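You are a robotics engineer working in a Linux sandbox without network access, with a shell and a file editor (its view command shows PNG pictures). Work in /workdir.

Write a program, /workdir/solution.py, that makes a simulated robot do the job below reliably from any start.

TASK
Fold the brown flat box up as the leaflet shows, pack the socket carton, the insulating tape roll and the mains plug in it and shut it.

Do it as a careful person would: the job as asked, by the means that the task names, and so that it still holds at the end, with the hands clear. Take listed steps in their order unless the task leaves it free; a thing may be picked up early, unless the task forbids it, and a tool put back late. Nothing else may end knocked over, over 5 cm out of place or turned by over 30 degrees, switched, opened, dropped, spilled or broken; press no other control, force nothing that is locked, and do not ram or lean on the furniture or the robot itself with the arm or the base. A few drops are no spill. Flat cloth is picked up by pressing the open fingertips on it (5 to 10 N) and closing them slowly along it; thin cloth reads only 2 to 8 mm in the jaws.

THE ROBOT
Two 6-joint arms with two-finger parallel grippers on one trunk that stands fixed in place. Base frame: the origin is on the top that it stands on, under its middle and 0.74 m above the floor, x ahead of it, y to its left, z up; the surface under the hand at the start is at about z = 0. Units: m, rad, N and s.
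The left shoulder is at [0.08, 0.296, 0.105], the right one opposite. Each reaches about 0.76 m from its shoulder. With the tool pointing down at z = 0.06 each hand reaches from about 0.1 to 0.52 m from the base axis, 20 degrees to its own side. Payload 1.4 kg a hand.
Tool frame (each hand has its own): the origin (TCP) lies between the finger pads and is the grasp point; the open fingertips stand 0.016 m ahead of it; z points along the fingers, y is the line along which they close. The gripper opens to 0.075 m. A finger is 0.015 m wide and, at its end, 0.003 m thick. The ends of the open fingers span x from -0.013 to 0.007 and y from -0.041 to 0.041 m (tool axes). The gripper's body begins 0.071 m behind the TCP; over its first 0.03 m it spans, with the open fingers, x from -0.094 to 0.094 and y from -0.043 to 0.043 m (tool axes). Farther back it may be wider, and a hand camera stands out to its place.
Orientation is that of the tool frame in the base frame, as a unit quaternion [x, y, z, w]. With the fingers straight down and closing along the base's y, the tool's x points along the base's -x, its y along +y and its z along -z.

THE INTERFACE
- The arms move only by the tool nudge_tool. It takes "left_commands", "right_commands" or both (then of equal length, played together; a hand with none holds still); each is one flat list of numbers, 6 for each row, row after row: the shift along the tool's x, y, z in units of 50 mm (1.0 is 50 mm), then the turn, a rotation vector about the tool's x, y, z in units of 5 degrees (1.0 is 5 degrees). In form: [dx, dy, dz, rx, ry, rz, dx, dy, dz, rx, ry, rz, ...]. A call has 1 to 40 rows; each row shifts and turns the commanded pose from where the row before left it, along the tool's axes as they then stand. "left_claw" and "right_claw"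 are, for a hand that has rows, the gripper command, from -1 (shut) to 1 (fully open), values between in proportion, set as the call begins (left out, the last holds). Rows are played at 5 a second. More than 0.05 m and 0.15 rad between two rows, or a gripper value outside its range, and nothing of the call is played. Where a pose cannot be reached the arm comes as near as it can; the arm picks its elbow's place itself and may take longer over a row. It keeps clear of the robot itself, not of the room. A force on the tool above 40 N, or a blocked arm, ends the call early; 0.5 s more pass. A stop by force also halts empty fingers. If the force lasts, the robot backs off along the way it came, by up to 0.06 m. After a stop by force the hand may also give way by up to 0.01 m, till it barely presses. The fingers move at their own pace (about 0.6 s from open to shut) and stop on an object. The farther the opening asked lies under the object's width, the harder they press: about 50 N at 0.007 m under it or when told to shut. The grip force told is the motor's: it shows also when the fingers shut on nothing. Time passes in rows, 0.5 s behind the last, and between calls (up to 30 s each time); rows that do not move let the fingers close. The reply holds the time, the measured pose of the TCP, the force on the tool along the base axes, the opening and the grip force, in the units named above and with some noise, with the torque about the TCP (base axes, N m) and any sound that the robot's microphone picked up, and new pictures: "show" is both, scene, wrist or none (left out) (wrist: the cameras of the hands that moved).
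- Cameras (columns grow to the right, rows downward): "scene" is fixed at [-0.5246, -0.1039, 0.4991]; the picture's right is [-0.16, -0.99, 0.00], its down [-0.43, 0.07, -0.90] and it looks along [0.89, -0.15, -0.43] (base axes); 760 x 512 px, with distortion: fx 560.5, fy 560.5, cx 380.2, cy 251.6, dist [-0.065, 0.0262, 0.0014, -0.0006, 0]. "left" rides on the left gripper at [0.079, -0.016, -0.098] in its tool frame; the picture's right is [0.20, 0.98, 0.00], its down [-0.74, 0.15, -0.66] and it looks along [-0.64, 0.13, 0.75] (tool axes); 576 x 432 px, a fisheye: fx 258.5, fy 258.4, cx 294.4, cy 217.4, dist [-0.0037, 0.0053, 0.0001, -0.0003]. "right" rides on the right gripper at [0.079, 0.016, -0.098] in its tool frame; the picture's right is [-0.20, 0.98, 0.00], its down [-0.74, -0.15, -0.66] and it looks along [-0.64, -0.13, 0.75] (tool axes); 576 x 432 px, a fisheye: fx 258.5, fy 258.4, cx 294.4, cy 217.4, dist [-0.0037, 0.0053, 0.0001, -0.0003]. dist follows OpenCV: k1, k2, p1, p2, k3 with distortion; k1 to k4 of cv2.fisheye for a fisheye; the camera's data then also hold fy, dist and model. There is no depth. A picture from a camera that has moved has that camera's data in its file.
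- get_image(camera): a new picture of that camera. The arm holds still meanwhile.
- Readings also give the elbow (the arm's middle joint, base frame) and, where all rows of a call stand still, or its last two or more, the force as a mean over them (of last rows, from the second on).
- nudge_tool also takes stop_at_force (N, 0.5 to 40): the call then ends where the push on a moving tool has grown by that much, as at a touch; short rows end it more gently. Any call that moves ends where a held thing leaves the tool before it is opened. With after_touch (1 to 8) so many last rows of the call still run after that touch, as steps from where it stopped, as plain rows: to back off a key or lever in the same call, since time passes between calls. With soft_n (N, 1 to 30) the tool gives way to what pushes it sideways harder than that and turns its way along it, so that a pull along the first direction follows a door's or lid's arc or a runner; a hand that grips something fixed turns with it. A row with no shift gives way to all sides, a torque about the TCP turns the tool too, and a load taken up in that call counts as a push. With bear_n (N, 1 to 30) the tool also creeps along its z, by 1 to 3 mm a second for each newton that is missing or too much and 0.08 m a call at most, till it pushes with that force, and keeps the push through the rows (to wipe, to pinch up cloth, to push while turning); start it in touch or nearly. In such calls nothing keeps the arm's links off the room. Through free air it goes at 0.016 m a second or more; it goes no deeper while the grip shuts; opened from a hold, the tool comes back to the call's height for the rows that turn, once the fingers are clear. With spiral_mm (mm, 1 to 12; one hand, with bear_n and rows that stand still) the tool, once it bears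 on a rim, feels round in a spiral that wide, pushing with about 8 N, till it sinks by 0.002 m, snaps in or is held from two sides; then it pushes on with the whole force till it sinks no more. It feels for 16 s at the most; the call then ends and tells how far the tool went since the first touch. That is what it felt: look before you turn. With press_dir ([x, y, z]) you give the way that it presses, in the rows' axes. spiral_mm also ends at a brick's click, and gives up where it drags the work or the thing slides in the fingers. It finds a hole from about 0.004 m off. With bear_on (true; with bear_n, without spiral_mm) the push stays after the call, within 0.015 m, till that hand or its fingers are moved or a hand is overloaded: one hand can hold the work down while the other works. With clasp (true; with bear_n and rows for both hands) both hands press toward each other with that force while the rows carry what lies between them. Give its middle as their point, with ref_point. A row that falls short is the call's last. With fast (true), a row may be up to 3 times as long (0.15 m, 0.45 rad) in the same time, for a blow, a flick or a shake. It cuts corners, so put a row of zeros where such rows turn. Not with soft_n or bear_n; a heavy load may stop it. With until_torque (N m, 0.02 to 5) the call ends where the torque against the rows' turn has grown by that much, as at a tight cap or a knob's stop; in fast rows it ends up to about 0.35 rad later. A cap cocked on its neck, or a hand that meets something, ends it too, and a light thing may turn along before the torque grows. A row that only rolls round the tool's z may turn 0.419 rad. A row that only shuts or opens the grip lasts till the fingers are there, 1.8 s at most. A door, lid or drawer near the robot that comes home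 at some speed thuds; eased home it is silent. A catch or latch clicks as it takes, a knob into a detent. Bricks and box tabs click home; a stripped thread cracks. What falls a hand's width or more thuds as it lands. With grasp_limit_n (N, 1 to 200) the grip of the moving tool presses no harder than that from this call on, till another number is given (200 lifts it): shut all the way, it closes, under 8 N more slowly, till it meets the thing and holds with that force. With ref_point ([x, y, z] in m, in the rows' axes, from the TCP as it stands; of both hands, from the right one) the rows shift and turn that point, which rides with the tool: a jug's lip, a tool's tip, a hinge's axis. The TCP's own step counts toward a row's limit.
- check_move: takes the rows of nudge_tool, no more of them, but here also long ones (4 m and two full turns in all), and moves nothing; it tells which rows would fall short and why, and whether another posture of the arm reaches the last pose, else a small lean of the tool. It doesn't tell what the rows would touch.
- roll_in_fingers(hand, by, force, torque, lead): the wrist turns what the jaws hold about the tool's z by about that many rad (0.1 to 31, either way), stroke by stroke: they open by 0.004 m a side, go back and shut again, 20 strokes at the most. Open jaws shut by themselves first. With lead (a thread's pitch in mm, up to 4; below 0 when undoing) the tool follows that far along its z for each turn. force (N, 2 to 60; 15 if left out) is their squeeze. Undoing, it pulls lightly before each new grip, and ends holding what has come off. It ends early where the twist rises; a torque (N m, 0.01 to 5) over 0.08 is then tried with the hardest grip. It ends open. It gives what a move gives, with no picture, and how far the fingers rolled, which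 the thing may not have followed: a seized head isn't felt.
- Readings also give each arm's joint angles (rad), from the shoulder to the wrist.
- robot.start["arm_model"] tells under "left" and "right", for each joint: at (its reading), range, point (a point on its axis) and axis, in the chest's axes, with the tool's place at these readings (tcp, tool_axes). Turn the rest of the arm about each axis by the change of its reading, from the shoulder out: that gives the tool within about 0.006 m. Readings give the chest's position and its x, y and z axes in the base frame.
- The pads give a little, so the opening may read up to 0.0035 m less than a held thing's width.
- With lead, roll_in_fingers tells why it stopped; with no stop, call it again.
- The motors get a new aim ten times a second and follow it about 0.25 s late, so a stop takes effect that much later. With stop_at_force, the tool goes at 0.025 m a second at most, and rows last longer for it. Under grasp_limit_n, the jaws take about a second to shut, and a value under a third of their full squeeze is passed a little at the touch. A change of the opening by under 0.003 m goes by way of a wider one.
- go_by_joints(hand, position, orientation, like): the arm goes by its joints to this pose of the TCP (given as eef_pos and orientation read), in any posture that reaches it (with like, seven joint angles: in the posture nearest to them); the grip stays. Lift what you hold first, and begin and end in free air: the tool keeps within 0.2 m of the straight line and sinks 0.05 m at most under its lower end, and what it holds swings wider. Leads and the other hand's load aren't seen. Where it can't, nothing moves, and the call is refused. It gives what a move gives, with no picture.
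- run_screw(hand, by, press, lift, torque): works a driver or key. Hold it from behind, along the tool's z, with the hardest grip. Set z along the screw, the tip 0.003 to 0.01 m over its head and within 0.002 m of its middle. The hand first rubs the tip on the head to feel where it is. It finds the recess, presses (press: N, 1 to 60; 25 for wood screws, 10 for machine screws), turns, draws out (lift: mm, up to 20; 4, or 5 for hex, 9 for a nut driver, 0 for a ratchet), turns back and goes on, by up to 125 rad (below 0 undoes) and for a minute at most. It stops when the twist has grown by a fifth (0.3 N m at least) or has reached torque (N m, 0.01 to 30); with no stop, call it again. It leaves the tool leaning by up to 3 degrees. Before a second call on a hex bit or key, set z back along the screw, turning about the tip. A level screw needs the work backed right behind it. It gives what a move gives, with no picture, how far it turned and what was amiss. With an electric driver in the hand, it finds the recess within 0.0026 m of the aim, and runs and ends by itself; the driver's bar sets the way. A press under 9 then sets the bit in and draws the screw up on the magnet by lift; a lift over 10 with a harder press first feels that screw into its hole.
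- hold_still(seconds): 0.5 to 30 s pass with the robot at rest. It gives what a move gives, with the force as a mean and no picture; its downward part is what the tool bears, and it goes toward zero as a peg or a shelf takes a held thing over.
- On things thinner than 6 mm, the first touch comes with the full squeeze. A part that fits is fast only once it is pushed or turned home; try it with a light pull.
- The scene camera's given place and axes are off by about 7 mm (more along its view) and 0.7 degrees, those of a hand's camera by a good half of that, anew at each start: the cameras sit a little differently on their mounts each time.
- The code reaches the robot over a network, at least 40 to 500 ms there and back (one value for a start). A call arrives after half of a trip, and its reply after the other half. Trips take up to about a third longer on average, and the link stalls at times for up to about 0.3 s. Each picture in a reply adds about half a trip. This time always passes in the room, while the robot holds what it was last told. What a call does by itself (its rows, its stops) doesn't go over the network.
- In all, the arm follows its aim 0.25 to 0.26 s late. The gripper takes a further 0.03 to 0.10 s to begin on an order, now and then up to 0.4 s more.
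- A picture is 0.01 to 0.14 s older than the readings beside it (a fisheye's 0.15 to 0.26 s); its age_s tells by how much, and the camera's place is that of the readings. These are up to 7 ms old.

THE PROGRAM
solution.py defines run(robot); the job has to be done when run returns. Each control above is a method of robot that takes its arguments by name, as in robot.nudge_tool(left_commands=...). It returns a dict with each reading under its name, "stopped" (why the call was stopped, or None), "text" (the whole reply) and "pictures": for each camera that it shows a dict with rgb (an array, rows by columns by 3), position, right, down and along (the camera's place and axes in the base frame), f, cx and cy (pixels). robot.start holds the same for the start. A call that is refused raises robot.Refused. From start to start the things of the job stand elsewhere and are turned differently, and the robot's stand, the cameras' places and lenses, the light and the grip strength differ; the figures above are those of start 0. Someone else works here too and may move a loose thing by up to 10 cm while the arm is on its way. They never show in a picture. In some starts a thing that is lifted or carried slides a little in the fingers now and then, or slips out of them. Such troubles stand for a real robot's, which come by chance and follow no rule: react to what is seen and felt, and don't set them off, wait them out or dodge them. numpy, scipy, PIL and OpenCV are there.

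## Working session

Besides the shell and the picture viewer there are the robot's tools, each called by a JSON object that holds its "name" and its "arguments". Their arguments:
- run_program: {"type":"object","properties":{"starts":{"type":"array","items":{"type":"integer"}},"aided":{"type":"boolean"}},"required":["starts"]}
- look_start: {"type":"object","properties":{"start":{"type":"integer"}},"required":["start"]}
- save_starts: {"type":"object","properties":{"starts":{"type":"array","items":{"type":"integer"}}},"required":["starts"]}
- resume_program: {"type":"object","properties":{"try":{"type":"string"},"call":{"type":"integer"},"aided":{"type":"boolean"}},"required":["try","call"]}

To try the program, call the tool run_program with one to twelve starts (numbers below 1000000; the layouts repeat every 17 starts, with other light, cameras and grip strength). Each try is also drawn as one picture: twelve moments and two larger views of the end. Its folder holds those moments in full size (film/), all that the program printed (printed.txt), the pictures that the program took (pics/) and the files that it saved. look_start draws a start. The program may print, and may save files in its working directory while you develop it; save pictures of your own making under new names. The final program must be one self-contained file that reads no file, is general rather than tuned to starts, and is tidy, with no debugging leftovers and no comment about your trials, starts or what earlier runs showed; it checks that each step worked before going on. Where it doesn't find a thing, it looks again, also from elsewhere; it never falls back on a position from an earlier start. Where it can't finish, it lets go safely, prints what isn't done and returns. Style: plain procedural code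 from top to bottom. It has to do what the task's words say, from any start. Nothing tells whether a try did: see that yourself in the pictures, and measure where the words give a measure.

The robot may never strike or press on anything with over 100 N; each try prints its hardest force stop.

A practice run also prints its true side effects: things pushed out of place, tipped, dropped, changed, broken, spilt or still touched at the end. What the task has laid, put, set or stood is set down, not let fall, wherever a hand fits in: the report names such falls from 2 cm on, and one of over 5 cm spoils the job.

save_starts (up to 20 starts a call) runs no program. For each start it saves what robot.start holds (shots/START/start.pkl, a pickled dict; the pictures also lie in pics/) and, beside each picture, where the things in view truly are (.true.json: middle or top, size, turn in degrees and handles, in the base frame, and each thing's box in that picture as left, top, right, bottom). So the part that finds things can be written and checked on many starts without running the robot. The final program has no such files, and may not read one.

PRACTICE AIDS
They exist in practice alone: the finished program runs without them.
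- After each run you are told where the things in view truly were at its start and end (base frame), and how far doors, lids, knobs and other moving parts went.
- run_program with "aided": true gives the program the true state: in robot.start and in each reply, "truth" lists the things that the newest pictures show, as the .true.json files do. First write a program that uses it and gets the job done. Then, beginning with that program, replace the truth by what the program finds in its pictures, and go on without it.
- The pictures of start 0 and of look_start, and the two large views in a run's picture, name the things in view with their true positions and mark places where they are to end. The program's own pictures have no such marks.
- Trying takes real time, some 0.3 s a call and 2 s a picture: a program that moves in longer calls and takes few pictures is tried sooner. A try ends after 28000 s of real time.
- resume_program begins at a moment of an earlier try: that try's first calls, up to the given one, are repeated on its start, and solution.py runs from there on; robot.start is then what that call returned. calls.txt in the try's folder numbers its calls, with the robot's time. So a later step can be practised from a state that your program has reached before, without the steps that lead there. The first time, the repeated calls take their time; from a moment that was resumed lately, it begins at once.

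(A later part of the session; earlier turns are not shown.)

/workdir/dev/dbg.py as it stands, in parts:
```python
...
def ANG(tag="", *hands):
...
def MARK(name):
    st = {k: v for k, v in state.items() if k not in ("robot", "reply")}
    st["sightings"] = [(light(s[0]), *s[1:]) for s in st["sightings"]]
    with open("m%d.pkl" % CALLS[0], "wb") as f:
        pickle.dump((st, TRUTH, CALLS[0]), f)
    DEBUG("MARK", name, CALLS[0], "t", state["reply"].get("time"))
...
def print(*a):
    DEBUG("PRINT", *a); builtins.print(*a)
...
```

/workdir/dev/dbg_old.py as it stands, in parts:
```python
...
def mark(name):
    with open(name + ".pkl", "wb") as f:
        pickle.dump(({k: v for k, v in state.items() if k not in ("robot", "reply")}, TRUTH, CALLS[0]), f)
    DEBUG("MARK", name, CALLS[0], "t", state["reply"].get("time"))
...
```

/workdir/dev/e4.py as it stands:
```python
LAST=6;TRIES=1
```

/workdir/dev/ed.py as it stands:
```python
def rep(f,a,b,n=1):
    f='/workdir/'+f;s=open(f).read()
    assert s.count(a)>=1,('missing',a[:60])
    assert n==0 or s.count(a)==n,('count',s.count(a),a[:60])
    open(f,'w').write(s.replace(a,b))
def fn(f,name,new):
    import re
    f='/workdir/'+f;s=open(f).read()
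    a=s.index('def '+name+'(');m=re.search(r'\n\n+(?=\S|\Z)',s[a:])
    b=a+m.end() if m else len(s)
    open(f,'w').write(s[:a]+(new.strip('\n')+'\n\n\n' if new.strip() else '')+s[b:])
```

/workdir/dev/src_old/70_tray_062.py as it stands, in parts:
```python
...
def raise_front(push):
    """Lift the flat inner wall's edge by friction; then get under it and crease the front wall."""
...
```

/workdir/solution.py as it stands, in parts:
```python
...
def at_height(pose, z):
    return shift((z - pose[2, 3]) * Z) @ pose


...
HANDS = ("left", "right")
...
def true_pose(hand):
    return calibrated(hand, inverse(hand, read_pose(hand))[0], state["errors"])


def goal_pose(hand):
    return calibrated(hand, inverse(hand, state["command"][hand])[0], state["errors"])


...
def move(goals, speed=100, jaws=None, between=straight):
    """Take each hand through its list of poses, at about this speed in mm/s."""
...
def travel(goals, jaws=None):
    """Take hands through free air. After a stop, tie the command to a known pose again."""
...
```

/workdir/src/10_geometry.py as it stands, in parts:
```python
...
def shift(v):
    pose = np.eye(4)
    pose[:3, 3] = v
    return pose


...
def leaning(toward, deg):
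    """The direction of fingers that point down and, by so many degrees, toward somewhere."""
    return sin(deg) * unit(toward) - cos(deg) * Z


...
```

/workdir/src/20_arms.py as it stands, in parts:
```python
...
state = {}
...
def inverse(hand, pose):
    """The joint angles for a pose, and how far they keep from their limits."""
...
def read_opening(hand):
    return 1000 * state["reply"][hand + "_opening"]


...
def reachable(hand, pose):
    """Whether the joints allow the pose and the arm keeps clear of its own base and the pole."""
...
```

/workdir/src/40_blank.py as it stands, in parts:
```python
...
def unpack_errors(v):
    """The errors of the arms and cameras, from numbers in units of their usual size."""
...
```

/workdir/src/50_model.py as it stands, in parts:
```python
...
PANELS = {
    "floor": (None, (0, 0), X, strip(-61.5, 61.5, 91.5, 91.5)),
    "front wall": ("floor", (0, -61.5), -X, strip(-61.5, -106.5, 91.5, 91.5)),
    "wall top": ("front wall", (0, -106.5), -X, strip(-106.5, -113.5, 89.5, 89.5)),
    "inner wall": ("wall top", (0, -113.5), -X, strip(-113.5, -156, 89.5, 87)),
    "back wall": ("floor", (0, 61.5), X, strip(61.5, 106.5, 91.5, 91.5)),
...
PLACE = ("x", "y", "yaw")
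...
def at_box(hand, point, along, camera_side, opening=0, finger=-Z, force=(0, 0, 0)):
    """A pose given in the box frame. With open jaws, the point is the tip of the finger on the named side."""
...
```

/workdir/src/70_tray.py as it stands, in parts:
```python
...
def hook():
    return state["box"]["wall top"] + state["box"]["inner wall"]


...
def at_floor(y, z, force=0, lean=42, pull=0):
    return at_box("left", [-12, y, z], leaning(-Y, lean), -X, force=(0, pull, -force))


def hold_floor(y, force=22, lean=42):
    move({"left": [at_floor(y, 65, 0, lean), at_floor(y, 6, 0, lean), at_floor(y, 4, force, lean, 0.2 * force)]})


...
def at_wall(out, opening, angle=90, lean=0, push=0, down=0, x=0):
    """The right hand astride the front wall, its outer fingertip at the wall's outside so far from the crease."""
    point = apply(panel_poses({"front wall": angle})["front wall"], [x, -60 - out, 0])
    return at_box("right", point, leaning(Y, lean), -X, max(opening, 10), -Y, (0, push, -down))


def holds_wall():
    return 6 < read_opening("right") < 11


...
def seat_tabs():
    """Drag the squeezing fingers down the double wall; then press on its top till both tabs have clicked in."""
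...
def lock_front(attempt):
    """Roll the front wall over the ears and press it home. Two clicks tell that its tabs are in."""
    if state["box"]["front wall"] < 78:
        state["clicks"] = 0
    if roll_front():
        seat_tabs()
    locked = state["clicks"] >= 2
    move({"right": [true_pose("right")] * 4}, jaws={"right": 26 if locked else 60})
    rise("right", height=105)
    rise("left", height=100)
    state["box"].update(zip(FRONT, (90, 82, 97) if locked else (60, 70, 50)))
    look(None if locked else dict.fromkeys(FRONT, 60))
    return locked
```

```bash
cd /workdir && sed -n '/the front wall$/,$p' dev/src_old/70_tray_062.py | sed -n '60,175p'; cat dev/dbg.py
```

```text
    return at_box("right", point, leaning(Y, lean), -X, max(opening, 10), -Y, (0, inward, -down))


def holds_wall():
    return 6 < read_opening("right") < 11


def roll_front():
    """Carry the front wall up between the fingers, wedge the inner wall down over the ears and squeeze it home."""
    move({"right": [at_wall(80, 38, 0, 10, 60)] * 3}, 80, {"right": 38})
    move({"right": [at_wall(50, 38, 0, 25, 62)] + [at_wall(41, 38, 1, angle, 98 - angle, 2) for angle in (38, 55)]}, 60)
    ANG("55", "right")
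    move({"right": [at_wall(41, 38, 3, 70, 28, 3)]}, 60)
    ANG("70", "right")
    move({"right": [at_wall(39, 38, 5, 86, 14, 4)]}, 60)
    ANG("86", "right")
    move({"right": [at_wall(34, 35, 9, 82, 10, 0), at_wall(26, 35, 9, 83, 3, 0)]}, 40, {"right": 35})
    ANG("83", "right")
    if true_pose("right")[2, 3] > 42:
        return False
    for opening, force in ((35, 10), (34, 16), (30, 16), (22, 8), (34, 18)):
        if true_pose("right")[2, 3] > 12:
            move({"right": [at_wall(10, opening, force)] * 3}, 40, {"right": opening})
            ANG("down", "right")
    for opening in (26, 18, 0, 0):
        move({"right": [at_wall(7, opening)] * 4}, 40, {"right": opening})
        ANG("roll", "right")
    if not holds_wall() or true_pose("right")[2, 3] > 13:
        return False
    move({"right": [at_wall(6, 0, 12), at_wall(6, 0)]}, 40)
    set_jaws("right", 12)
    set_jaws("right", 24)
    ANG("open", "right")
    rise("right", height=62)
    return set_jaws("right", 0) < 1


def press_tabs():
    """Press on the inner edge of the wall's top till both tabs have clicked into the floor."""
    travel({"left": [at_floor(30, 100), at_floor(110, 100)]})
    for x, y in ((0, -53), (40, -50), (-40, -50), (0, -56)):
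        above = at_box("right", [x, y, 62], -Z, -Y)
        move({"right": [above]})
        catch_up({"right": above})
        top = at_height(goal_pose("right"), 49)
        move({"right": [pressing("right", top, force) for force in ((0, 0, 0), (0, 1, -6))]}, 40)
        if true_pose("right")[2, 3] > 42:
            move({"right": [pressing("right", top, (0, 3, -force)) for force in (15, 24, 24)]}, 40)
        ANG("press", "right")
        rise("right", height=62)
        if state["clicks"] >= 2:
            return


def fold_front(attempt):
    box = state["box"]
    state["clicks"] = 0
    if box["front wall"] < 12:
        raise_front(15 + 2 * min(attempt, 2))
    else:
        travel({"right": [at_box("right", [0, -200, z], leaning(Y, 40), -X) for z in (130, 62)], "left": [at_floor(25, 100)]})
    MARK("raised")
    if box["wall top"] + box["inner wall"] < 35:
        move({"left": [at_floor(25, 25)]})
        crease_top()
    hold_floor()
    MARK("creased")
    if box["front wall"] > 78 or roll_front():
        press_tabs()
    locked = state["clicks"] >= 2
    move({"right": [true_pose("right")] * 4}, jaws={"right": 0 if locked else 60})
    rise("right", height=105)
    rise("left", height=100)
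    box.update(zip(FRONT, (90, 84, 95) if locked else (50, 45, 25)))
    look(None if locked else dict.fromkeys(FRONT, 60))
    return locked


import pickle, builtins, time, traceback
np.set_printoptions(precision=1, suppress=True, linewidth=200)
SHORT = {"left side": "Ls", "right side": "Rs", "left front ear": "Lf", "right front ear": "Rf", "left back ear": "Lb", "right back ear": "Rb",
         "front wall": "fw", "wall top": "wt", "inner wall": "iw", "back wall": "bw", "lid": "lid", "left wing": "Lw", "right wing": "Rw", "flap": "fl"}
TNAME = {n: "brown flat box " + {"left wing": "left lid wing", "right wing": "right lid wing", "flap": "lid flap"}.get(n, n) for n in SHORT}
TNAME.update({CARTON: CARTON, TAPE: "insulating tape roll", PLUG: PLUG})
TRUTH = {}
CALLS = [0]
def DEBUG(*a):
    with open("log.txt", "a") as f:
        builtins.print(*a, file=f)

class Spy:
    def __init__(self, robot):
        self.r = robot; self.start = robot.start; self.Refused = robot.Refused
        self.note(robot.start)
    def note(self, r):
        for t in r.get("truth", []):
            old = TRUTH.get(t["name"])
            if old and not t["name"].startswith("brown flat box ") and "centre" in t and norm(np.subtract(t["centre"], old["centre"])) > 0.02:
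                DEBUG("   ~", CALLS[0], t["name"], old["centre"], "->", t["centre"], t.get("tilt") or "")
            TRUTH[t["name"]] = dict(t, call=CALLS[0])
    def __getattr__(self, name):
        def call(**kw):
            CALLS[0] += 1
            r = getattr(self.r, name)(**kw)
            self.note(r)
            odd = [(k, v) for k, v in r.items() if not k.startswith(("left_", "right_", "chest", "time", "text", "pictures", "truth", "left joints", "right joints", "stops so")) and v]
            if odd: DEBUG("   !", CALLS[0], str(odd)[:260])
            return r
        return call

def light(v): return {k: x for k, x in v.items() if not (isinstance(x, np.ndarray) and x.size > 100)}
_make_view = make_view
def make_view(name, picture):
    v = _make_view(name, picture)
    with open("views.pkl", "ab") as f:
        pickle.dump(dict(light(v), call=CALLS[0], truth=dict(TRUTH), box=dict(state.get("box", {})), gauge=state.get("gauge", np.eye(4))), f)
    return v

def TRUE_PLACE(name="brown flat box"):
    if name not in TRUTH: return np.zeros(3)
    b = TRUTH[name]
    F = state.get("gauge", np.eye(4)) @ on_table(1000 * b["centre"][0], 1000 * b["centre"][1], b.get("yaw", 0))
    return np.r_[F[:2, 3], heading(F[:3, 0])]
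_survey = survey
def survey():
    views = _survey()
    if TRUTH:
        state["gauge"] = np.eye(4); DEBUG("gauge", change_of_place(TRUE_PLACE(), box_place()))
        state["gauge"] = box_frame() @ inv(on_table(*TRUE_PLACE()))
    return views
def ITEM(name, score):
    DEBUG("  item", CALLS[0], name, state["items"][name], "%.2f" % score, *(["err", change_of_place(TRUE_PLACE(TNAME[name]), state["items"][name])] if TRUTH else []))
def NOW(n):
    return TRUTH[TNAME[n]]["now"] if TNAME[n] in TRUTH else 0
def ANG(tag="", *hands):
    s = ""
    for h in hands:
        B = box_frame()
        s += " %s[%.0f %.0f %.1f] F[%.0f %.0f %.0f] o%.1f" % (h[0], *(inv(B) @ true_pose(h))[:3, 3], *(B[:3, :3].T @ state["reply"][h + "_ft_force"]), read_opening(h))
    last = state.setdefault("last", {})
    new = [n for n in SHORT if abs(NOW(n) - last.get(n, 0)) > 1.5]
    off = change_of_place(box_place(), TRUE_PLACE()) if TRUTH else np.zeros(3)
    tilt = TRUTH.get("brown flat box", {}).get("tilt")
    DEBUG(CALLS[0], tag + s, "|", " ".join("%s=%.0f%s" % (SHORT[n], NOW(n), "" if TRUTH[TNAME[n]]["call"] == CALLS[0] else "?") for n in new), "off %s" % off.round() if np.abs(off).max() > 2.5 else "", "tilt %s" % tilt if tilt else "")
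    for n in new: last[n] = NOW(n)
def FIT(names):
    DEBUG(CALLS[0], "fit", box_place(), *(["err", change_of_place(TRUE_PLACE(), box_place())] if TRUTH else []), " ".join("%s=%.0f" % (SHORT[n], state["box"][n]) + ("(%.0f)" % NOW(n) if TRUTH else "") for n in names if n in SHORT))
def MARK(name):
    st = {k: v for k, v in state.items() if k not in ("robot", "reply")}
    st["sightings"] = [(light(s[0]), *s[1:]) for s in st["sightings"]]
    with open("m%d.pkl" % CALLS[0], "wb") as f:
        pickle.dump((st, TRUTH, CALLS[0]), f)
    DEBUG("MARK", name, CALLS[0], "t", state["reply"].get("time"))
def RESUME(robot):
    import base64
    st, tr, n = pickle.loads(base64.b64decode(BLOB))
    TRUTH.update(tr); CALLS[0] = n
    state.update(st); state["robot"] = Spy(robot); state["reply"] = robot.start; state["last"] = {}
    if "left_eef_pos" not in robot.start: wait(0.5)
def SNAP(*names):
    return [take_view(n) for n in names or CAMERAS]

from scipy.spatial import ConvexHull
def pieces(hand, o):
    out = []
    for s in (1, -1):
        L = [(0, -6, 2.9), (-25, -25, 6), (-52, -50, 16), (-75, -60, 24)]
        for a, b in zip(L, L[1:]):
            out.append([(x, s * (o / 2 + y), z) for z, x0, t in (a, b) for x in (x0, 7) for y in (0, t)])
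    out.append([(x, y, z) for x in (-95, 7) for y in (-43, 43) for z in (-72, -105)])
    out.append([(-44 + 30 * cos(a), 30 * sin(a), z) for a in range(0, 360, 45) for z in (-105, -215)])
    out.append([(84 + x, -16 * SIGN[hand] + y, -120 + z) for x in (-14, 14) for y in (-14, 14) for z in (-14, 14)])
    return [np.array(p, float) for p in out]
def cloud(ps):
    return np.concatenate([(p[:, None] * t + p[None] * (1 - t)).reshape(-1, 3) for p in ps for t in (0.25, 0.5)])
def CHECK(hand, pose, opening=0):
    if not reachable(hand, pose): DEBUG("   ?", hand, (inv(box_frame()) @ pose)[:3, 3].round(), "unreachable", " ".join("%.2f" % q for q in inverse(hand, pose)[0]))


def print(*a):
    DEBUG("PRINT", *a); builtins.print(*a)
_begin, _run, _do_step = begin, run, do_step
def begin(robot):
    RESUME(robot) if "BLOB" in globals() else _begin(Spy(robot))
def do_step(step, arguments):
    index = [s[1:] for s in STEPS].index((step, *arguments))
    if index < state.get("step", 0) or index > globals().get("LAST", 99): return True
    state["step"] = index
    def logged(*a):
        MARK(step.__name__ + str(a))
        if a[-1] >= globals().get("TRIES", 9): raise EOFError
        return step(*a)
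    return _do_step(logged, arguments)
def run(robot):
    try:
        _run(robot)
        MARK("end")
    except EOFError: pass
    except Exception:
        DEBUG(traceback.format_exc()[-700:])
```

```bash
cd /workdir && cat dev/lib.py; cat dev/ed.py; cat > dev/t21.py <<'E'
import glob
exec("".join(open(f).read() for f in sorted(glob.glob('/workdir/src/[1-8]*.py'))))
def CHECK(*a): pass
state.update(errors=unpack_errors(np.zeros(42)), box=dict.fromkeys(PANELS,0.))
for place in ((290,-125,16),(296,-136,17),(285,-120,12),(300,-140,20)):
    state["box"].update(zip(PLACE,place))
    print(place)
    for out,o,a,l,b in ((54,66,7,55,0),(54,66,7,50,45),(54,66,7,42,45),(37,66,50,55,0),(37,66,90,55,0),(37,38,90,55,0),(37,66,90,60,0),(22,0,90,0,0)):
        p=at_wall(out,o,a,l)@shift(-b*Z)
        q,m=inverse("right",p)
        print("  ",out,o,a,l,b,q.round(2),round(m,2),reachable("right",p))
    for y in (0,10,28):
        q,m=inverse("left",at_floor(y,4,26,40,5)); print("  L",y,q.round(2),round(m,2))
E
python3 dev/t21.py
```

```text
import glob,pickle,sys,json,time,os
from PIL import Image
for f in sorted(glob.glob('/workdir/src/[1-8]*.py')): exec(compile(open(f).read(),f,'exec'))
np.set_printoptions(precision=2,suppress=True,linewidth=200)
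def DEBUG(*a): print(*a)
state.update({"errors":unpack_errors(np.zeros(42)),"command":{h:np.eye(4) for h in HANDS}})
def rundir(run): return glob.glob('/workdir/runs/%s*'%run)[0] if not os.path.isdir('/workdir/runs/%s'%run) else '/workdir/runs/%s'%run
def views_of(run,calls=None):
    run=rundir(run);out=[]
    with open(run+'/views.pkl','rb') as f:
        while True:
            try: out.append(pickle.load(f))
            except EOFError: break
    files=sorted(glob.glob(run+'/pics/*.png'),key=lambda p:int(os.path.basename(p).split('_')[0]))
    for v in out[::-1]:
        v['file']=files.pop() if v['call'] else '%s/pics/000_%s.png'%(run,v['name'])
        assert v['name'] in os.path.basename(v['file'])
    out=[v for v in out if calls is None or v['call'] in calls]
    for v in out:
        v['raw']=np.array(Image.open(v['file']).convert('RGB'))
        v['rgb']=cv2.GaussianBlur(v['raw'].astype(np.float32),(0,0),0.7); v.update(card_maps(v['rgb']))
    return out
def load_state(run,name):
    st,tr,n=pickle.load(open(rundir(run)+'/'+name+'.pkl','rb'));state.update(st);return tr
def tplace(tr):
    b=tr['brown flat box'];return np.array([1000*b['centre'][0],1000*b['centre'][1],b['yaw']])
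def save(im,n='a'): Image.fromarray(np.asarray(im).astype(np.uint8)).save(f'/workdir/v/{n}.png')
def sheet(ims,cols=3,w=None,n='a'):
    w=w or 1500//cols;h=max(int(i.shape[0]*w/i.shape[1]) for i in ims)
    out=np.zeros((h*-(-len(ims)//cols),w*cols,3),np.uint8)
    for k,i in enumerate(ims):
        i=cv2.resize(np.ascontiguousarray(i).astype(np.uint8),(w,int(i.shape[0]*w/i.shape[1])),interpolation=cv2.INTER_AREA if w<i.shape[1] else cv2.INTER_CUBIC)
        out[k//cols*h:k//cols*h+i.shape[0],k%cols*w:k%cols*w+w]=i
    save(out,n)

TN={n:"brown flat box "+{"left wing":"left lid wing","right wing":"right lid wing","flap":"lid flap"}.get(n,n) for n in PANELS if n!="floor"}
AB={"left side": "Ls", "right side": "Rs", "left front ear": "Lf", "right front ear": "Rf", "left back ear": "Lb", "right back ear": "Rb","front wall": "fw", "wall top": "wt", "inner wall": "iw", "back wall": "bw", "lid": "lid", "left wing": "Lw", "right wing": "Rw", "flap": "fl","x":"x","y":"y","yaw":"yaw"}
def tbox(tr,G=np.eye(4)):
    F=G@on_table(*tplace(tr))
    return dict(zip(PLACE,(*F[:2,3],heading(F[:3,0]))),**{n:tr[t]['now'] if t in tr else 0 for n,t in TN.items()})
def draw(v,box,col=(255,255,0),im=None):
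    im=v['raw'].copy() if im is None else im
    poses=on_table(box['x'],box['y'],box['yaw'])@np.array(list(panel_poses(box).values())[1:])
    for P,r in zip(poses,RINGS): cv2.polylines(im,[np.round(8*project(v,apply(P,r[1]))).astype(np.int32)],True,col,1,cv2.LINE_AA,3)
    return im
def rep(f,a,b,n=1):
    f='/workdir/'+f;s=open(f).read()
    assert s.count(a)>=1,('missing',a[:60])
    assert n==0 or s.count(a)==n,('count',s.count(a),a[:60])
    open(f,'w').write(s.replace(a,b))
def fn(f,name,new):
    import re
    f='/workdir/'+f;s=open(f).read()
    a=s.index('def '+name+'(');m=re.search(r'\n\n+(?=\S|\Z)',s[a:])
    b=a+m.end() if m else len(s)
    open(f,'w').write(s[:a]+(new.strip('\n')+'\n\n\n' if new.strip() else '')+s[b:])
(290, -125, 16)
   54 66 7 55 0 [-0.14  0.57  1.77  1.33  0.73 -0.66] 0.2 True
   54 66 7 50 45 [-0.2   0.53  1.65  1.46  0.82 -0.68] 0.07 True
   54 66 7 42 45 [-0.13  0.42  1.71  1.36  0.91 -0.53] 0.18 True
   37 66 50 55 0 [-0.06  0.47  1.81  1.31  0.69 -0.55] 0.23 True
   37 66 90 55 0 [ 0.    0.41  1.85  1.25  0.66 -0.46] 0.28 True
   37 38 90 55 0 [-0.02  0.45  1.85  1.24  0.67 -0.49] 0.29 True
   37 66 90 60 0 [-0.03  0.47  1.82  1.33  0.6  -0.57] 0.21 True
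   22 0 90 0 0 [0.43 0.23 1.93 0.99 1.57 0.15] 0.54 True
  L 0 [0.92 0.57 2.13 0.17 1.51 1.19] 0.86
  L 10 [0.91 0.54 2.18 0.16 1.51 1.19] 0.87
  L 28 [0.89 0.48 2.25 0.14 1.51 1.17] 0.8
(296, -136, 17)
   54 66 7 55 0 [-0.16  0.61  1.7   1.4   0.75 -0.71] 0.14 True
   54 66 7 50 45 [-0.22  0.58  1.57  1.52  0.84 -0.72] 0.02 False
   54 66 7 42 45 [-0.15  0.47  1.64  1.4   0.92 -0.58] 0.13 True
   37 66 50 55 0 [-0.09  0.52  1.75  1.37  0.71 -0.61] 0.17 True
   37 66 90 55 0 [-0.02  0.46  1.79  1.32  0.68 -0.53] 0.21 True
   37 38 90 55 0 [-0.05  0.49  1.79  1.31  0.69 -0.56] 0.23 True
   37 66 90 60 0 [-0.05  0.52  1.76  1.4   0.62 -0.63] 0.13 True
   22 0 90 0 0 [0.39 0.23 1.92 0.99 1.57 0.09] 0.54 True
  L 0 [0.93 0.61 2.08 0.19 1.52 1.22] 0.84
  L 10 [0.92 0.58 2.13 0.17 1.52 1.21] 0.85
  L 28 [0.9  0.52 2.2  0.15 1.52 1.2 ] 0.85
(285, -120, 12)
   54 66 7 55 0 [-0.15  0.48  1.89  1.24  0.7  -0.59] 0.3 True
   54 66 7 50 45 [-0.22  0.44  1.78  1.38  0.8  -0.62] 0.15 True
   54 66 7 42 45 [-0.15  0.34  1.82  1.29  0.89 -0.46] 0.25 True
   37 66 50 55 0 [-0.07  0.39  1.93  1.2   0.66 -0.46] 0.33 True
   37 66 90 55 0 [-0.    0.33  1.96  1.14  0.64 -0.36] 0.39 True
   37 38 90 55 0 [-0.03  0.36  1.96  1.14  0.65 -0.4 ] 0.4 True
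   37 66 90 60 0 [-0.03  0.39  1.94  1.21  0.57 -0.46] 0.32 True
   22 0 90 0 0 [0.44 0.2  1.96 0.99 1.57 0.23] 0.55 True
  L 0 [0.9  0.57 2.13 0.18 1.49 1.13] 0.92
  L 10 [0.89 0.53 2.17 0.17 1.48 1.12] 0.88
  L 28 [0.87 0.48 2.24 0.15 1.47 1.1 ] 0.81
(300, -140, 20)
   54 66 7 55 0 [-0.15  0.67  1.6   1.47  0.77 -0.76] 0.07 True
   54 66 7 50 45 [-0.2   0.64  1.47  1.58  0.86 -0.76] -0.05 False
   54 66 7 42 45 [-0.14  0.53  1.55  1.46  0.94 -0.62] 0.07 True
   37 66 50 55 0 [-0.08  0.58  1.66  1.44  0.73 -0.67] 0.09 True
   37 66 90 55 0 [-0.02  0.51  1.71  1.4   0.7  -0.59] 0.14 True
   37 38 90 55 0 [-0.04  0.55  1.7   1.39  0.71 -0.62] 0.15 True
   37 66 90 60 0 [-0.05  0.58  1.67  1.48  0.65 -0.7 ] 0.05 True
   22 0 90 0 0 [0.38 0.25 1.89 1.   1.57 0.03] 0.54 True
  L 0 [0.94 0.62 2.08 0.18 1.55 1.27] 0.79
  L 10 [0.94 0.59 2.12 0.17 1.54 1.26] 0.8
  L 28 [0.92 0.53 2.2  0.14 1.54 1.25] 0.81
```

```bash
cd /workdir && cat > mk <<'E'
#!/bin/bash
# usage: ./mk exp_file [mark.pkl ...]
cd /workdir
e=$1; shift
cat src/[1-8]*.py dev/dbg.py > solution.py
if [ -n "$1" ]; then
  echo "BLOB = {}" >> solution.py
  for p in "$@"; do
    n=$(basename $p .pkl); n=${n#m}
    t=$(grep "^MARK .* $n t " $(dirname $p)/log.txt | tail -1 | awk '{print $NF}')
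    echo "BLOB[$t] = '$(gzip -c $p | base64 -w0)'" >> solution.py
  done
fi
cat $e >> solution.py
python3 -m py_compile solution.py
E
cd dev && python3 - <<'E'
from ed import *
rep('dev/dbg.py','''    import base64
    st, tr, n = pickle.loads(base64.b64decode(BLOB))''','''    import base64, gzip
    st, tr, n = pickle.loads(gzip.decompress(base64.b64decode(BLOB[min(BLOB, key=lambda t: abs(t - robot.start.get("time", 0)))])))''')
rep('src/70_tray.py','''def roll_front():
    """Push the front wall upright with one finger; then roll the inner wall down over the ears with the other."""
    start = max(state["box"]["front wall"] - 12, 8)
    way_in = [at_wall(45, 62, start, lean) @ shift(-back * Z) for lean, back in ((32, 52), (42, 0))]
    above = at_height(at_wall(80, 62, start, 15), 110)
    travel({"right": [above, way_in[0]], "left": [at_floor(28, 100)]}, {"right": 62, "left": 0})
    hold_floor(28, 26, 40)
    move({"right": way_in[1:]})
    ANG("in", *HANDS)
    move({"right": [at_wall(37, 62, angle, 43, 10 - angle / 20, 1) for angle in np.linspace(start + 14, 90, 5)]}, 60)
    ANG("90", "right")
    move({"right": [goal_pose("right")] * 2 + [at_wall(35, 37, 90, 42, 5), at_wall(34, 37, 90, 26, 5, 3)]}, 60, {"right": 37})
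    ANG("26", "right")
''','''def raise_front():
    """Push the front wall upright with one finger; the other finger comes to stand over the hook."""
    start = max(state["box"]["front wall"] - 12, 8)
    way_in = [at_wall(51, 65, start, lean) @ shift(-back * Z) for lean, back in ((32, 50), (45, 0))]
    above = at_height(at_wall(84, 65, start, 15), 110)
    travel({"right": [above, way_in[0]], "left": [at_floor(4, 100)]}, {"right": 65, "left": 0})
    hold_floor(4, 24, 40)
    move({"right": way_in[1:]})
    ANG("in", *HANDS)
    path = [at_wall(37, 65, angle, 52, 6, -4) for angle in np.linspace(start + 14, 90, 5)]
    move({"right": path}, 60)
    ANG("90", *HANDS)
    for opening in (56, 47, 38):
        lag = (at_wall(36, opening + 9, 90, 52) - true_pose("right"))[2, 3]
        pose = at_wall(36 + np.clip(lag, 0, 6), opening, 90, 52, 6, -2)
        move({"right": [pose] * 2}, 60, {"right": opening})
        ANG("close", "right")


def roll_front():
    """Roll the inner wall down over the ears with the inner finger and squeeze the double wall flat."""
    move({"right": [at_wall(34, 37, 90, 26, 5, 3)]}, 60)
    ANG("26", "right")
''')
rep('src/70_tray.py','''    if roll_front():
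        seat_tabs()''','''    raise_front()
    if roll_front():
        seat_tabs()''')
E
cd .. && ./mk dev/e4.py runs/074_start8/m232.pkl runs/074_start9/m220.pkl runs/074_start10/m245.pkl runs/074_start11/m229.pkl && ls -la solution.py && grep -n "^2[23][0-9]" runs/074_start8/calls.txt | sed -n '10,15p' | cut -c1-150
```

```text
-rw-r--r-- 1 agent agent 220315 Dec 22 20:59 solution.py
229:229 599.6 s nudge_tool
230:230 600.0 s get_image
231:231 600.8 s get_image
232:232 601.5 s get_image
233:233 608.1 s nudge_tool
234:234 611.7 s nudge_tool
```

{"name": "resume_program", "arguments": {"try": "074_start10", "call": 245, "aided": true}}

```text
start 10: the program ran to its end; ended at 583 s after 24 calls; force stops 0; side effects: none; picture: runs/075_start10/film.png
truly, at the start (base frame, m): brown flat box middle [0.28, -0.146, 0.002], turned 73.0 degrees; socket carton middle [0.315, -0.39, 0.013], turned 136.0 degrees; brown flat box inside top [0.279, -0.145, 0.003], turned 73.0 degrees; insulating tape roll middle [0.329, 0.203, 0.009], turned -172.0 degrees; mains plug middle [0.335, 0.109, 0.01], turned 15.0 degrees; brown flat box left front ear middle [0.329, -0.281, 0.002], turned to -0.0 degrees (shut 90.0, open 0.0); brown flat box inner wall middle [0.41, -0.186, 0.002], turned to -0.0 degrees (shut 90.0, open 0.0); brown flat box wall top middle [0.385, -0.179, 0.002], turned to -0.0 degrees (shut 90.0, open 0.0); brown flat box front wall middle [0.361, -0.171, 0.002], turned to -0.0 degrees (shut 90.0, open 0.0); brown flat box left side middle [0.246, -0.255, 0.002], turned to 0.0 degrees (shut 90.0, open 0.0); brown flat box right front ear middle [0.397, -0.063, 0.002], turned to -0.0 degrees (shut 90.0, open 0.0); brown flat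 box left back ear middle [0.166, -0.23, 0.002], turned to 0.0 degrees (shut 90.0, open 0.0); brown flat box back wall middle [0.2, -0.121, 0.002], turned to -0.0 degrees (shut 90.0, open 0.0); brown flat box right side middle [0.314, -0.037, 0.002], turned to 0.0 degrees (shut 90.0, open 0.0); brown flat box left lid wing middle [0.091, -0.195, 0.002], turned to 0.0 degrees (shut 90.0, open 0.0); brown flat box right back ear middle [0.235, -0.012, 0.002], turned to 0.0 degrees (shut 90.0, open 0.0)
truly, at the end (base frame, m): brown flat box middle [0.288, -0.121, 0.002], turned 17.0 degrees; socket carton middle [0.315, -0.39, 0.013], turned 136.0 degrees; brown flat box inside top [0.287, -0.119, 0.003], turned 17.0 degrees; insulating tape roll middle [0.207, 0.338, 0.009], turned 172.0 degrees; mains plug middle [0.302, 0.332, 0.01], turned -40.0 degrees; brown flat box inner wall middle [0.308, -0.185, 0.051], turned to 46.8 degrees (shut 90.0, open 0.0); brown flat box left front ear middle [0.243, -0.2, 0.027], turned to 81.7 degrees (shut 90.0, open 0.0); brown flat box left side middle [0.198, -0.148, 0.024], turned to 83.0 degrees (shut 90.0, open 0.0); brown flat box wall top middle [0.314, -0.205, 0.04], turned to 59.4 degrees (shut 90.0, open 0.0); brown flat box left back ear middle [0.205, -0.086, 0.027], turned to 91.0 degrees (shut 90.0, open 0.0); brown flat box front wall middle [0.31, -0.193, 0.019], turned to 51.0 degrees (shut 90.0, open 0.0); brown flat box lid middle [0.24, 0.035, 0.002], turned to 0.0 degrees (shut 90.0, open 0.0); brown flat box back wall middle [0.263, -0.04, 0.002], turned to 0.0 degrees (shut 90.0, open 0.0); brown flat box left lid wing middle [0.14, 0.008, 0.002], turned to 0.3 degrees (shut 90.0, open 0.0); brown flat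 box right back ear middle [0.336, -0.046, 0.026], turned to 92.0 degrees (shut 90.0, open 0.0); brown flat box right front ear middle [0.369, -0.161, 0.027], turned to 82.8 degrees (shut 90.0, open 0.0)
truly, parts that move: brown flat box left front ear turns from 90 (shut) to 0 (open) degrees: -0 at the start, -8.5 to 138.5 on the way, 81.7 at the end; brown flat box inner wall turns from 90 (shut) to 0 (open) degrees: -0 at the start, -0.2 to 90.3 on the way, 46.8 at the end; brown flat box wall top turns from 90 (shut) to 0 (open) degrees: -0 at the start, -0 to 103.3 on the way, 59.4 at the end; brown flat box front wall turns from 90 (shut) to 0 (open) degrees: -0 at the start, -0.1 to 90.5 on the way, 51 at the end; brown flat box left side turns from 90 (shut) to 0 (open) degrees: 0 at the start, 0 to 138.5 on the way, 83 at the end; brown flat box right front ear turns from 90 (shut) to 0 (open) degrees: -0 at the start, -13.3 to 139.9 on the way, 82.8 at the end; brown flat box left back ear turns from 90 (shut) to 0 (open) degrees: 0 at the start, -8.5 to 153.7 on the way, 91 at the end; brown flat box back wall turns from 90 (shut) to 0 (open) degrees: -0 at the start, -0.4 to 1 on the way, 0 at the end
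```

{"name": "resume_program", "arguments": {"try": "074_start8", "call": 232, "aided": true}}

```text
start 8: the program ran to its end; ended at 635 s after 16 calls; force stops 0; side effects: none; picture: runs/076_start8/film.png
truly, at the start (base frame, m): brown flat box middle [0.198, -0.221, 0.002], turned 85.0 degrees; brown flat box inside top [0.196, -0.221, 0.003], turned 85.0 degrees; insulating tape roll middle [0.13, 0.139, 0.009], turned 46.0 degrees; mains plug middle [0.203, -0.016, 0.01], turned -123.0 degrees; brown flat box inner wall middle [0.333, -0.233, 0.002], turned to 0.0 degrees (shut 90.0, open 0.0); brown flat box wall top middle [0.308, -0.231, 0.002], turned to -0.0 degrees (shut 90.0, open 0.0); brown flat box left front ear middle [0.274, -0.342, 0.002], turned to -0.0 degrees (shut 90.0, open 0.0); brown flat box front wall middle [0.282, -0.229, 0.002], turned to -0.0 degrees (shut 90.0, open 0.0); brown flat box right front ear middle [0.294, -0.115, 0.002], turned to -0.0 degrees (shut 90.0, open 0.0); brown flat box left side middle [0.188, -0.335, 0.002], turned to 0.0 degrees (shut 90.0, open 0.0); brown flat box right side middle [0.208, -0.108, 0.002], turned to 0.0 degrees (shut 90.0, open 0.0); brown flat box left back ear middle [0.105, -0.327, 0.002], turned to 0.0 degrees (shut 90.0, open 0.0); brown flat box back wall middle [0.114, -0.214, 0.002], turned to -0.0 degrees (shut 90.0, open 0.0); brown flat box right back ear middle [0.125, -0.1, 0.002], turned to 0.0 degrees (shut 90.0, open 0.0); brown flat box lid middle [0.035, -0.207, 0.002], turned to -0.0 degrees (shut 90.0, open 0.0); brown flat box left lid wing middle [0.023, -0.31, 0.002], turned to 0.0 degrees (shut 90.0, open 0.0)
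truly, at the end (base frame, m): brown flat box middle [0.299, -0.123, 0.002], turned 16.0 degrees; socket carton middle [0.142, -0.53, 0.013], turned -156.0 degrees; brown flat box inside top [0.298, -0.121, 0.003], turned 16.0 degrees; insulating tape roll middle [0.22, 0.339, 0.009], turned 110.0 degrees; mains plug middle [0.316, 0.334, 0.01], turned -41.0 degrees; brown flat box inner wall middle [0.319, -0.193, 0.061], turned to 16.7 degrees (shut 90.0, open 0.0); brown flat box left front ear middle [0.252, -0.199, 0.028], turned to 85.6 degrees (shut 90.0, open 0.0); brown flat box left side middle [0.208, -0.149, 0.024], turned to 82.5 degrees (shut 90.0, open 0.0); brown flat box wall top middle [0.323, -0.208, 0.04], turned to 60.0 degrees (shut 90.0, open 0.0); brown flat box left back ear middle [0.217, -0.087, 0.027], turned to 93.4 degrees (shut 90.0, open 0.0); brown flat box front wall middle [0.32, -0.196, 0.019], turned to 51.7 degrees (shut 90.0, open 0.0); brown flat box lid middle [0.254, 0.034, 0.002], turned to -0.1 degrees (shut 90.0, open 0.0); brown flat box back wall middle [0.276, -0.042, 0.002], turned to 0.1 degrees (shut 90.0, open 0.0); brown flat box left lid wing middle [0.154, 0.008, 0.002], turned to 0.3 degrees (shut 90.0, open 0.0); brown flat box right back ear middle [0.349, -0.049, 0.027], turned to 92.7 degrees (shut 90.0, open 0.0); brown flat box right front ear middle [0.379, -0.163, 0.027], turned to 85.3 degrees (shut 90.0, open 0.0)
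truly, parts that move: brown flat box inner wall turns from 90 (shut) to 0 (open) degrees: 0 at the start, -1.6 to 41.3 on the way, 16.7 at the end; brown flat box wall top turns from 90 (shut) to 0 (open) degrees: -0 at the start, -0 to 104 on the way, 60 at the end; brown flat box left front ear turns from 90 (shut) to 0 (open) degrees: -0 at the start, -6.9 to 144.4 on the way, 85.6 at the end; brown flat box front wall turns from 90 (shut) to 0 (open) degrees: -0 at the start, -0.1 to 90.9 on the way, 51.7 at the end; brown flat box right front ear turns from 90 (shut) to 0 (open) degrees: -0 at the start, -11.1 to 144.2 on the way, 85.3 at the end; brown flat box left side turns from 90 (shut) to 0 (open) degrees: 0 at the start, 0 to 137.8 on the way, 82.5 at the end; brown flat box right side turns from 90 (shut) to 0 (open) degrees: 0 at the start, 0 to 139.8 on the way, 83.8 at the end; brown flat box left back ear turns from 90 (shut) to 0 (open) degrees: 0 at the start, -6.9 to 157.3 on the way, 93.4 at the end
```

```bash
cd /workdir; cat lg; for r in 075 076; do cut -c1-170 runs/${r}*/log.txt; done
```

```text
#!/bin/bash
n=${1:-$(ls /workdir/runs | tail -1 | cut -c1-3)}
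for d in /workdir/runs/${n}*; do echo "== $(basename $d)"; cat $d/log.txt; done
MARK lock_front(0,) 245 t 545.8
248 in l[-8 8 -5.4] F[-5 12 30] o0.2 r[2 -85 30.6] F[-0 1 2] o65.3 | Ls=79 Rs=91 Lf=81 Rf=82 Lb=91 Rb=94 fw=12 wt=59 iw=18 off [7. 4. 0.] 
249 90 l[-7 7 -5.3] F[-5 11 30] o0.2 r[7 -39 60.8] F[4 -6 -4] o65.8 | Rs=89 Lf=104 Rf=90 Rb=96 fw=90 wt=54 off [8. 4. 0.] 
250 close r[7 -42 58.1] F[1 -5 -1] o56.0 |  off [8. 4. 0.] 
251 close r[7 -45 55.5] F[-0 -2 -0] o47.3 |  off [8. 4. 0.] 
252 close r[7 -48 52.4] F[-1 -4 2] o38.7 |  off [8. 4. 0.] 
253 26 r[8 -43 42.8] F[5 -6 4] o38.7 | Ls=84 wt=65 iw=21 off [8. 4. 0.] 
254 3 r[4 -47 24.8] F[0 -3 5] o28.0 | Ls=90 Lf=91 wt=97 iw=39 off [8. 4. 0.] 
   ! 255 [('stopped', 'stopped in row 4 (right hand): the held thing left the tool; the commanded pose is now the measured one'), ('stopped in row 4 (right hand)', 'the h
255 roll r[4 -52 23.5] F[1 -0 -0] o22.8 | Lf=90 Rb=93 fw=88 iw=52 off [8. 4. 0.] 
256 roll r[4 -54 22.9] F[1 0 6] o17.3 | wt=93 iw=67 off [8. 5. 0.] 
257 roll r[4 -54 23.4] F[3 -2 5] o13.5 | Ls=89 wt=78 iw=89 off [8. 5. 0.] 
258 roll r[4 -54 23.4] F[2 -1 6] o13.4 |  off [8. 5. 0.] 
269 fit [ 298.5 -124.7   17. ] err [-1.9 -2.6 -0.1] fw=55(51) wt=51(59) iw=50(47)
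MARK lock_front(1,) 269 t 581.9
MARK lock_front(0,) 232 t 601.5
235 in l[-10 9 -7.7] F[-4 7 26] o0.0 r[-0 -89 32.0] F[-5 4 -0] o65.1 | Ls=80 Rs=92 Lf=85 Rf=86 Lb=93 Rb=95 fw=12 wt=60 iw=18 off [7. 4. 0.] 
236 90 l[-10 8 -7.5] F[-4 7 28] o0.0 r[1 -38 73.8] F[1 -9 2] o65.1 | Lf=102 Rf=95 fw=91 wt=56 off [8. 4. 0.] 
237 close r[1 -40 71.1] F[-1 -5 4] o56.4 |  off [8. 4. 0.] 
238 close r[2 -42 68.9] F[-1 -5 5] o47.2 | Ls=82 off [8. 4. 0.] 
239 close r[2 -43 66.9] F[-1 -4 5] o38.4 | Rf=97 off [8. 4. 0.] 
240 26 r[3 -37 58.2] F[-3 -4 9] o38.1 | wt=60 off [8. 4. 0.] 
241 3 r[3 -39 46.8] F[0 -2 21] o30.0 | Ls=90 Lf=100 Rf=91 wt=87 iw=17 off [8. 4. 0.] 
248 fit [ 297.8 -128.3   15.9] err [-1.6 -2.7 -0.5] fw=57(52) wt=51(60) iw=24(17)
MARK lock_front(1,) 248 t 632.8
```

```bash
cd /workdir && for r in 071_start7 072_start7 073_start9 073_start11; do echo == $r; ./sec $r 'lock_front.0' 130 | grep -v "held thing" | head -22; done; ./sec 062_start4 'fold_front' 130 | grep -v "held thing" | tail -16
```

```text
== 071_start7
MARK lock_front(0,) 258 t 526.8
260 touch l[-12 31 10.3] F[-2 3 3] o0.0 | Ls=79 Rs=82 Lf=85 Rf=84 Lb=91 Rb=93 fw=17 wt=47 iw=33  
261 held l[-11 34 -4.2] F[-4 12 22] o0.0 |  off [ 4. -3. -0.] 
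262 22 r[-0 -74 36.3] F[5 -8 -2] o62.3 | fw=28 off [ 4. -3. -0.] 
263 70 r[-0 -52 54.5] F[2 -8 -1] o62.3 | fw=71 off [ 4. -3. -0.] 
264 90 r[0 -40 57.1] F[-5 -5 0] o62.1 | Lf=97 Rf=98 fw=92 wt=43 off [ 4. -3. -0.] 
265 38 r[1 -49 49.2] F[6 -7 2] o38.2 |  off [ 4. -4. -0.] 
266 18 r[2 -46 43.7] F[7 -8 6] o38.4 | Ls=81 iw=50 off [ 4. -4. -0.] 
267 3 r[-2 -49 23.0] F[-6 -2 1] o35.2 | Ls=88 Rs=88 Lf=91 Rf=91 fw=89 wt=79 iw=54 off [ 4. -4. -0.] 
268 roll r[-2 -53 21.1] F[7 -1 1] o27.5 | wt=86 iw=60 off [ 4. -4. -0.] 
269 roll r[-3 -53 17.4] F[-0 0 4] o23.2 | Lf=90 Rf=90 wt=91 iw=65 off [ 3. -1.  1.] 
270 roll r[-3 -54 16.9] F[3 1 11] o19.6 | iw=68  
271 roll r[-2 -54 17.1] F[1 -2 7] o14.8 | wt=76 iw=92  
272 roll r[-2 -55 16.8] F[1 1 7] o8.4 | wt=72 iw=109 off [1. 3. 1.] tilt 1
273 roll r[-2 -55 16.8] F[2 0 8] o8.4 |  off [1. 3. 1.] tilt 1
284 fit [ 292.4 -133.3   16.6] err [-0.5 -2.5 -0.2] fw=95(90) wt=124(70) iw=54(108)
== 072_start7
MARK lock_front(0,) 258 t 526.8
260 touch l[-11 31 9.5] F[1 -6 -0] o0.0 | Ls=79 Rs=82 Lf=85 Rf=84 Lb=91 Rb=93 fw=17 wt=47 iw=33  
261 held l[-9 32 -3.9] F[-1 6 22] o0.0 |  off [ 4. -4. -0.] 
262 22 r[1 -75 37.1] F[2 -5 -1] o62.1 | fw=29 off [ 4. -4. -0.] 
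263 70 r[1 -52 54.5] F[2 -7 -1] o62.3 | fw=72 off [ 4. -4. -0.] 
264 90 r[1 -41 57.3] F[2 -7 1] o62.3 | Lf=98 Rf=98 fw=92 wt=43 off [ 4. -4. -0.] 
265 38 r[1 -50 49.0] F[-1 -4 -1] o38.2 |  off [ 4. -4. -0.] 
266 18 r[2 -46 43.3] F[-1 -6 4] o38.1 | Ls=81 iw=51 off [ 4. -4. -0.] 
267 3 r[0 -49 24.1] F[1 -2 4] o35.5 | Ls=88 Rs=88 Lf=92 Rf=92 fw=89 wt=77 iw=55 off [ 4. -4. -0.] 
268 roll r[-2 -53 21.3] F[0 -1 4] o29.0 | Lf=90 Rf=90 wt=85 iw=59 off [ 4. -4. -0.] 
269 roll r[-2 -56 19.5] F[1 -1 5] o23.1 | wt=89 iw=65 off [ 4. -4. -0.] 
270 roll r[-2 -58 23.3] F[5 -1 4] o19.1 | wt=76 iw=84 off [ 3. -4. -0.] 
271 roll r[-2 -57 22.3] F[0 -1 15] o14.1 | iw=92 off [ 3. -3. -0.] 
272 roll r[-2 -59 22.0] F[1 -1 14] o8.8 | wt=70 iw=110 off [ 3. -1. -0.] 
273 roll r[-2 -59 22.0] F[0 -2 13] o8.8 |  off [ 3. -1. -0.] 
MARK squeezed 273 t 551.7
275 up r[-2 -56 23.1] F[-1 -1 0] o12.2 | wt=72 iw=100  
276 soft 20 r[-1 -55 23.0] F[-1 -0 1] o8.9 | wt=70 iw=110  
   ! 277 [('heard', 'click, click')]
277 milk r[-3 -57 18.6] F[-1 1 26] o8.9 | wt=80 iw=100  
280 open r[-4 -56 8.3] F[1 -1 1] o24.2 |   
294 fit [ 290.9 -132.5   16.5] err [-1.  -0.7 -0.3] 
== 073_start9
MARK lock_front(0,) 220 t 545.5
   ! 221 [('right hand out of reach, approached as far as the arm can', 'row 11 (row 11: joint 4 at its end (1 is at the shoulder)
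225 in r[-1 -82 26.3] F[-3 0 -1] o61.7 |   
226 90 r[2 -38 59.7] F[3 -6 1] o61.8 | Lf=92 Rf=90 fw=89  
227 18 r[2 -42 40.0] F[4 -5 2] o38.0 | Ls=83 Lf=96 Rf=94 fw=91 wt=50 iw=50  
228 3 r[-0 -59 22.1] F[-0 -4 4] o42.5 | Lf=85 Rf=86 fw=63 wt=24 iw=90  
229 roll r[0 -60 21.3] F[2 -2 6] o42.2 | Ls=86  
230 roll r[0 -60 21.2] F[3 -1 7] o42.2 |   
231 roll r[0 -61 21.5] F[0 -1 4] o42.2 |   
232 roll r[1 -61 21.5] F[2 -1 3] o42.2 | iw=92 off [3. 1. 0.] 
233 roll r[1 -61 21.5] F[2 1 3] o42.2 |  off [3. 1. 0.] 
240 fit [ 291.5 -123.1   15.4] err [-0.1 -1.9 -0.4] fw=49(48) wt=43(30) iw=40(53)
== 073_start11
MARK lock_front(0,) 229 t 476.9
   ! 230 [('right hand out of reach, approached as far as the arm can', 'row 11 (row 11: joint 4 at its end (1 is at the shoulder)
234 in r[-0 -83 26.4] F[4 -3 0] o61.8 |   
235 90 r[3 -38 58.5] F[2 -5 1] o62.0 | Rs=84 Lf=91 Rf=89 fw=87  
236 18 r[3 -41 39.3] F[2 -3 2] o37.9 | Ls=83 Lf=96 Rf=94 fw=91 wt=49 iw=52  
237 3 r[-0 -45 23.7] F[1 -0 5] o34.7 | Ls=87 Rs=87 Lf=90 Rf=90 fw=88 wt=67 iw=67  
238 roll r[-2 -48 17.6] F[0 -1 3] o32.3 | wt=74 iw=72  
239 roll r[-2 -52 16.5] F[2 0 4] o21.0 | Ls=88 wt=78 iw=82  
240 roll r[-2 -54 16.6] F[1 -1 1] o16.2 | Rs=89 fw=90 iw=89  
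241 roll r[-2 -58 17.2] F[2 0 -0] o8.2 | wt=68 iw=112  
242 roll r[-2 -58 17.2] F[1 -1 -0] o8.2 |   
245 soft 8 r[-3 -58 19.2] F[1 -1 0] o9.3 |  off [ 3.  1. -0.] 
246 milk r[-5 -60 2.4] F[3 1 10] o9.3 | wt=74 iw=106 off [ 3.  1. -0.] 
250 soft 15 r[-1 -58 22.8] F[-2 -2 0] o9.1 |  off [ 3.  1. -0.] 
251 milk r[-3 -59 15.3] F[5 0 27] o9.2 | wt=76 iw=104 off [ 3.  1. -0.] 
255 soft 34 r[25 -59 24.2] F[-3 -1 -0] o9.0 | wt=74 iw=106 off [ 4.  1. -0.] 
256 milk r[22 -60 19.0] F[4 -0 29] o9.0 |  off [ 4.  1. -0.] 
260 soft 16 r[7 -59 25.8] F[5 -3 -0] o8.8 | wt=70 iw=110 off [ 3. -1. -1.] 
261 milk r[2 -60 13.5] F[5 -1 21] o9.4 | wt=76 iw=105 off [ 3. -1. -1.] 
269 fit [ 293.7 -126.5   15.5] err [ 1.  -1.3  0.5] fw=91(90) wt=78(74) iw=98(104)
MARK fold_front(3,) 513 t 917.5
MARK raised 514 t 923.5
MARK creased 515 t 926.4
517 55 r[-1 -71 43.1] F[-1 -0 -2] o38.1 | Ls=84 Rs=85 Lf=87 Rf=84 fw=52 wt=53 iw=61 off [1. 3. 0.] 
518 70 r[-2 -61 42.7] F[4 -0 -1] o38.0 | Lf=90 Rf=86 fw=63 wt=51 iw=60 off [1. 3. 0.] 
519 86 r[-2 -48 41.0] F[-4 -6 -0] o38.0 | Ls=86 Lf=107 Rf=100 fw=80 wt=49 off [1. 3. 0.] 
520 83 r[-2 -51 14.0] F[-1 -1 0] o35.2 | Ls=89 Rs=89 Lf=89 Rf=89 fw=86 wt=66 iw=83 off [1. 3. 0.] 
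521 down r[-2 -51 0.7] F[-0 -2 4] o34.9 | wt=71 off [1. 3. 0.] 
522 roll r[-1 -49 2.1] F[0 0 0] o26.6 | iw=87  
523 roll r[-1 -53 5.2] F[-4 -3 0] o21.4 | fw=88 iw=92  
524 roll r[-1 -58 5.2] F[2 1 -0] o8.4 | iw=109  
525 roll r[-1 -58 5.2] F[1 2 -0] o8.4 | fw=90  
528 open r[-0 -59 4.7] F[-0 -0 0] o24.4 | wt=74 iw=105  
   ! 536 [('heard', 'click, click')]
536 press r[-3 -53 45.0] F[4 -1 18] o0.0 | wt=84 iw=94  
546 fit [286.2 -25.7   0.8] err [-0.5 -1.2  0.1] 
```

```bash
cd /workdir/dev && python3 - <<'E'
from ed import *
fn('src/70_tray.py','raise_front','''def raise_front():
    """Push the front wall upright, twice, so that the finger stands at a known height; the other stands over the hook."""
    start = max(state["box"]["front wall"] - 12, 8)
    way_in = [at_wall(50, 65, start, lean) @ shift(-back * Z) for lean, back in ((32, 50), (45, 0))]
    above = at_height(at_wall(84, 65, start, 15), 110)
    travel({"right": [above, way_in[0]], "left": [at_floor(14, 100)]}, {"right": 65, "left": 0})
    hold_floor(14, 24, 38)
    move({"right": way_in[1:]})
    ANG("in", *HANDS)
    sweeps = [[at_wall(37, 65, angle, 50, 6, -2) for angle in np.linspace(first, 90, 4)] for first in (start + 14, 55)]
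    move({"right": sweeps[0]}, 60)
    ANG("90", "right")
    move({"right": [at_wall(39, 65, angle, 50) for angle in (60, 30, 40)] + sweeps[1]}, 60)
    ANG("90", "right")
    for opening in (56, 47, 38):
        lag = (at_wall(36, opening + 9, 90, 50) - true_pose("right"))[2, 3]
        move({"right": [at_wall(36 + np.clip(lag, -8, 6), opening, 90, 50, 5, -1)] * 2}, 60, {"right": opening})
    ANG("close", "right")
''')
fn('src/70_tray.py','roll_front','''def roll_front():
    """Roll the inner wall down over the ears with the inner finger and squeeze the double wall flat."""
    move({"right": [at_wall(34, 37, 90, 26, 5, 3)]}, 60)
    ANG("26", "right")
    move({"right": [at_wall(32, 30, 90, 14, 4, 7), at_wall(26, 30, 90, 3, 2, 9), at_wall(17, 30, 90, 0, 1, 6)]}, 40, {"right": 30})
    ANG("3", "right")
    for down in (14, 22):
        if 17 < true_pose("right")[2, 3] < 43:
            move({"right": [at_wall(17, 30, push=1, down=down)] * 3}, 40)
            ANG("down", "right")
    if true_pose("right")[2, 3] > 30 or read_opening("right") > 37:
        return False
    for opening in (22, 15, 0, 0, 20, 0, 0):
        if not holds_wall():
            move({"right": [at_wall(13, opening, down=opening / 4)] * 4}, 40, {"right": opening})
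            ANG("roll", "right")
    return holds_wall()
''')
rep('src/70_tray.py','return at_box("left", [-12, y, z], leaning(-Y, lean)','return at_box("left", [-22, y, z], leaning(-Y, lean)')
E
cd .. && grep -n "at_floor\|hold_floor" src/*.py | grep -v 70_tray; ./mk dev/e4.py runs/074_start8/m232.pkl runs/074_start9/m220.pkl runs/074_start10/m245.pkl runs/074_start11/m229.pkl
```

```text
(no output)
```

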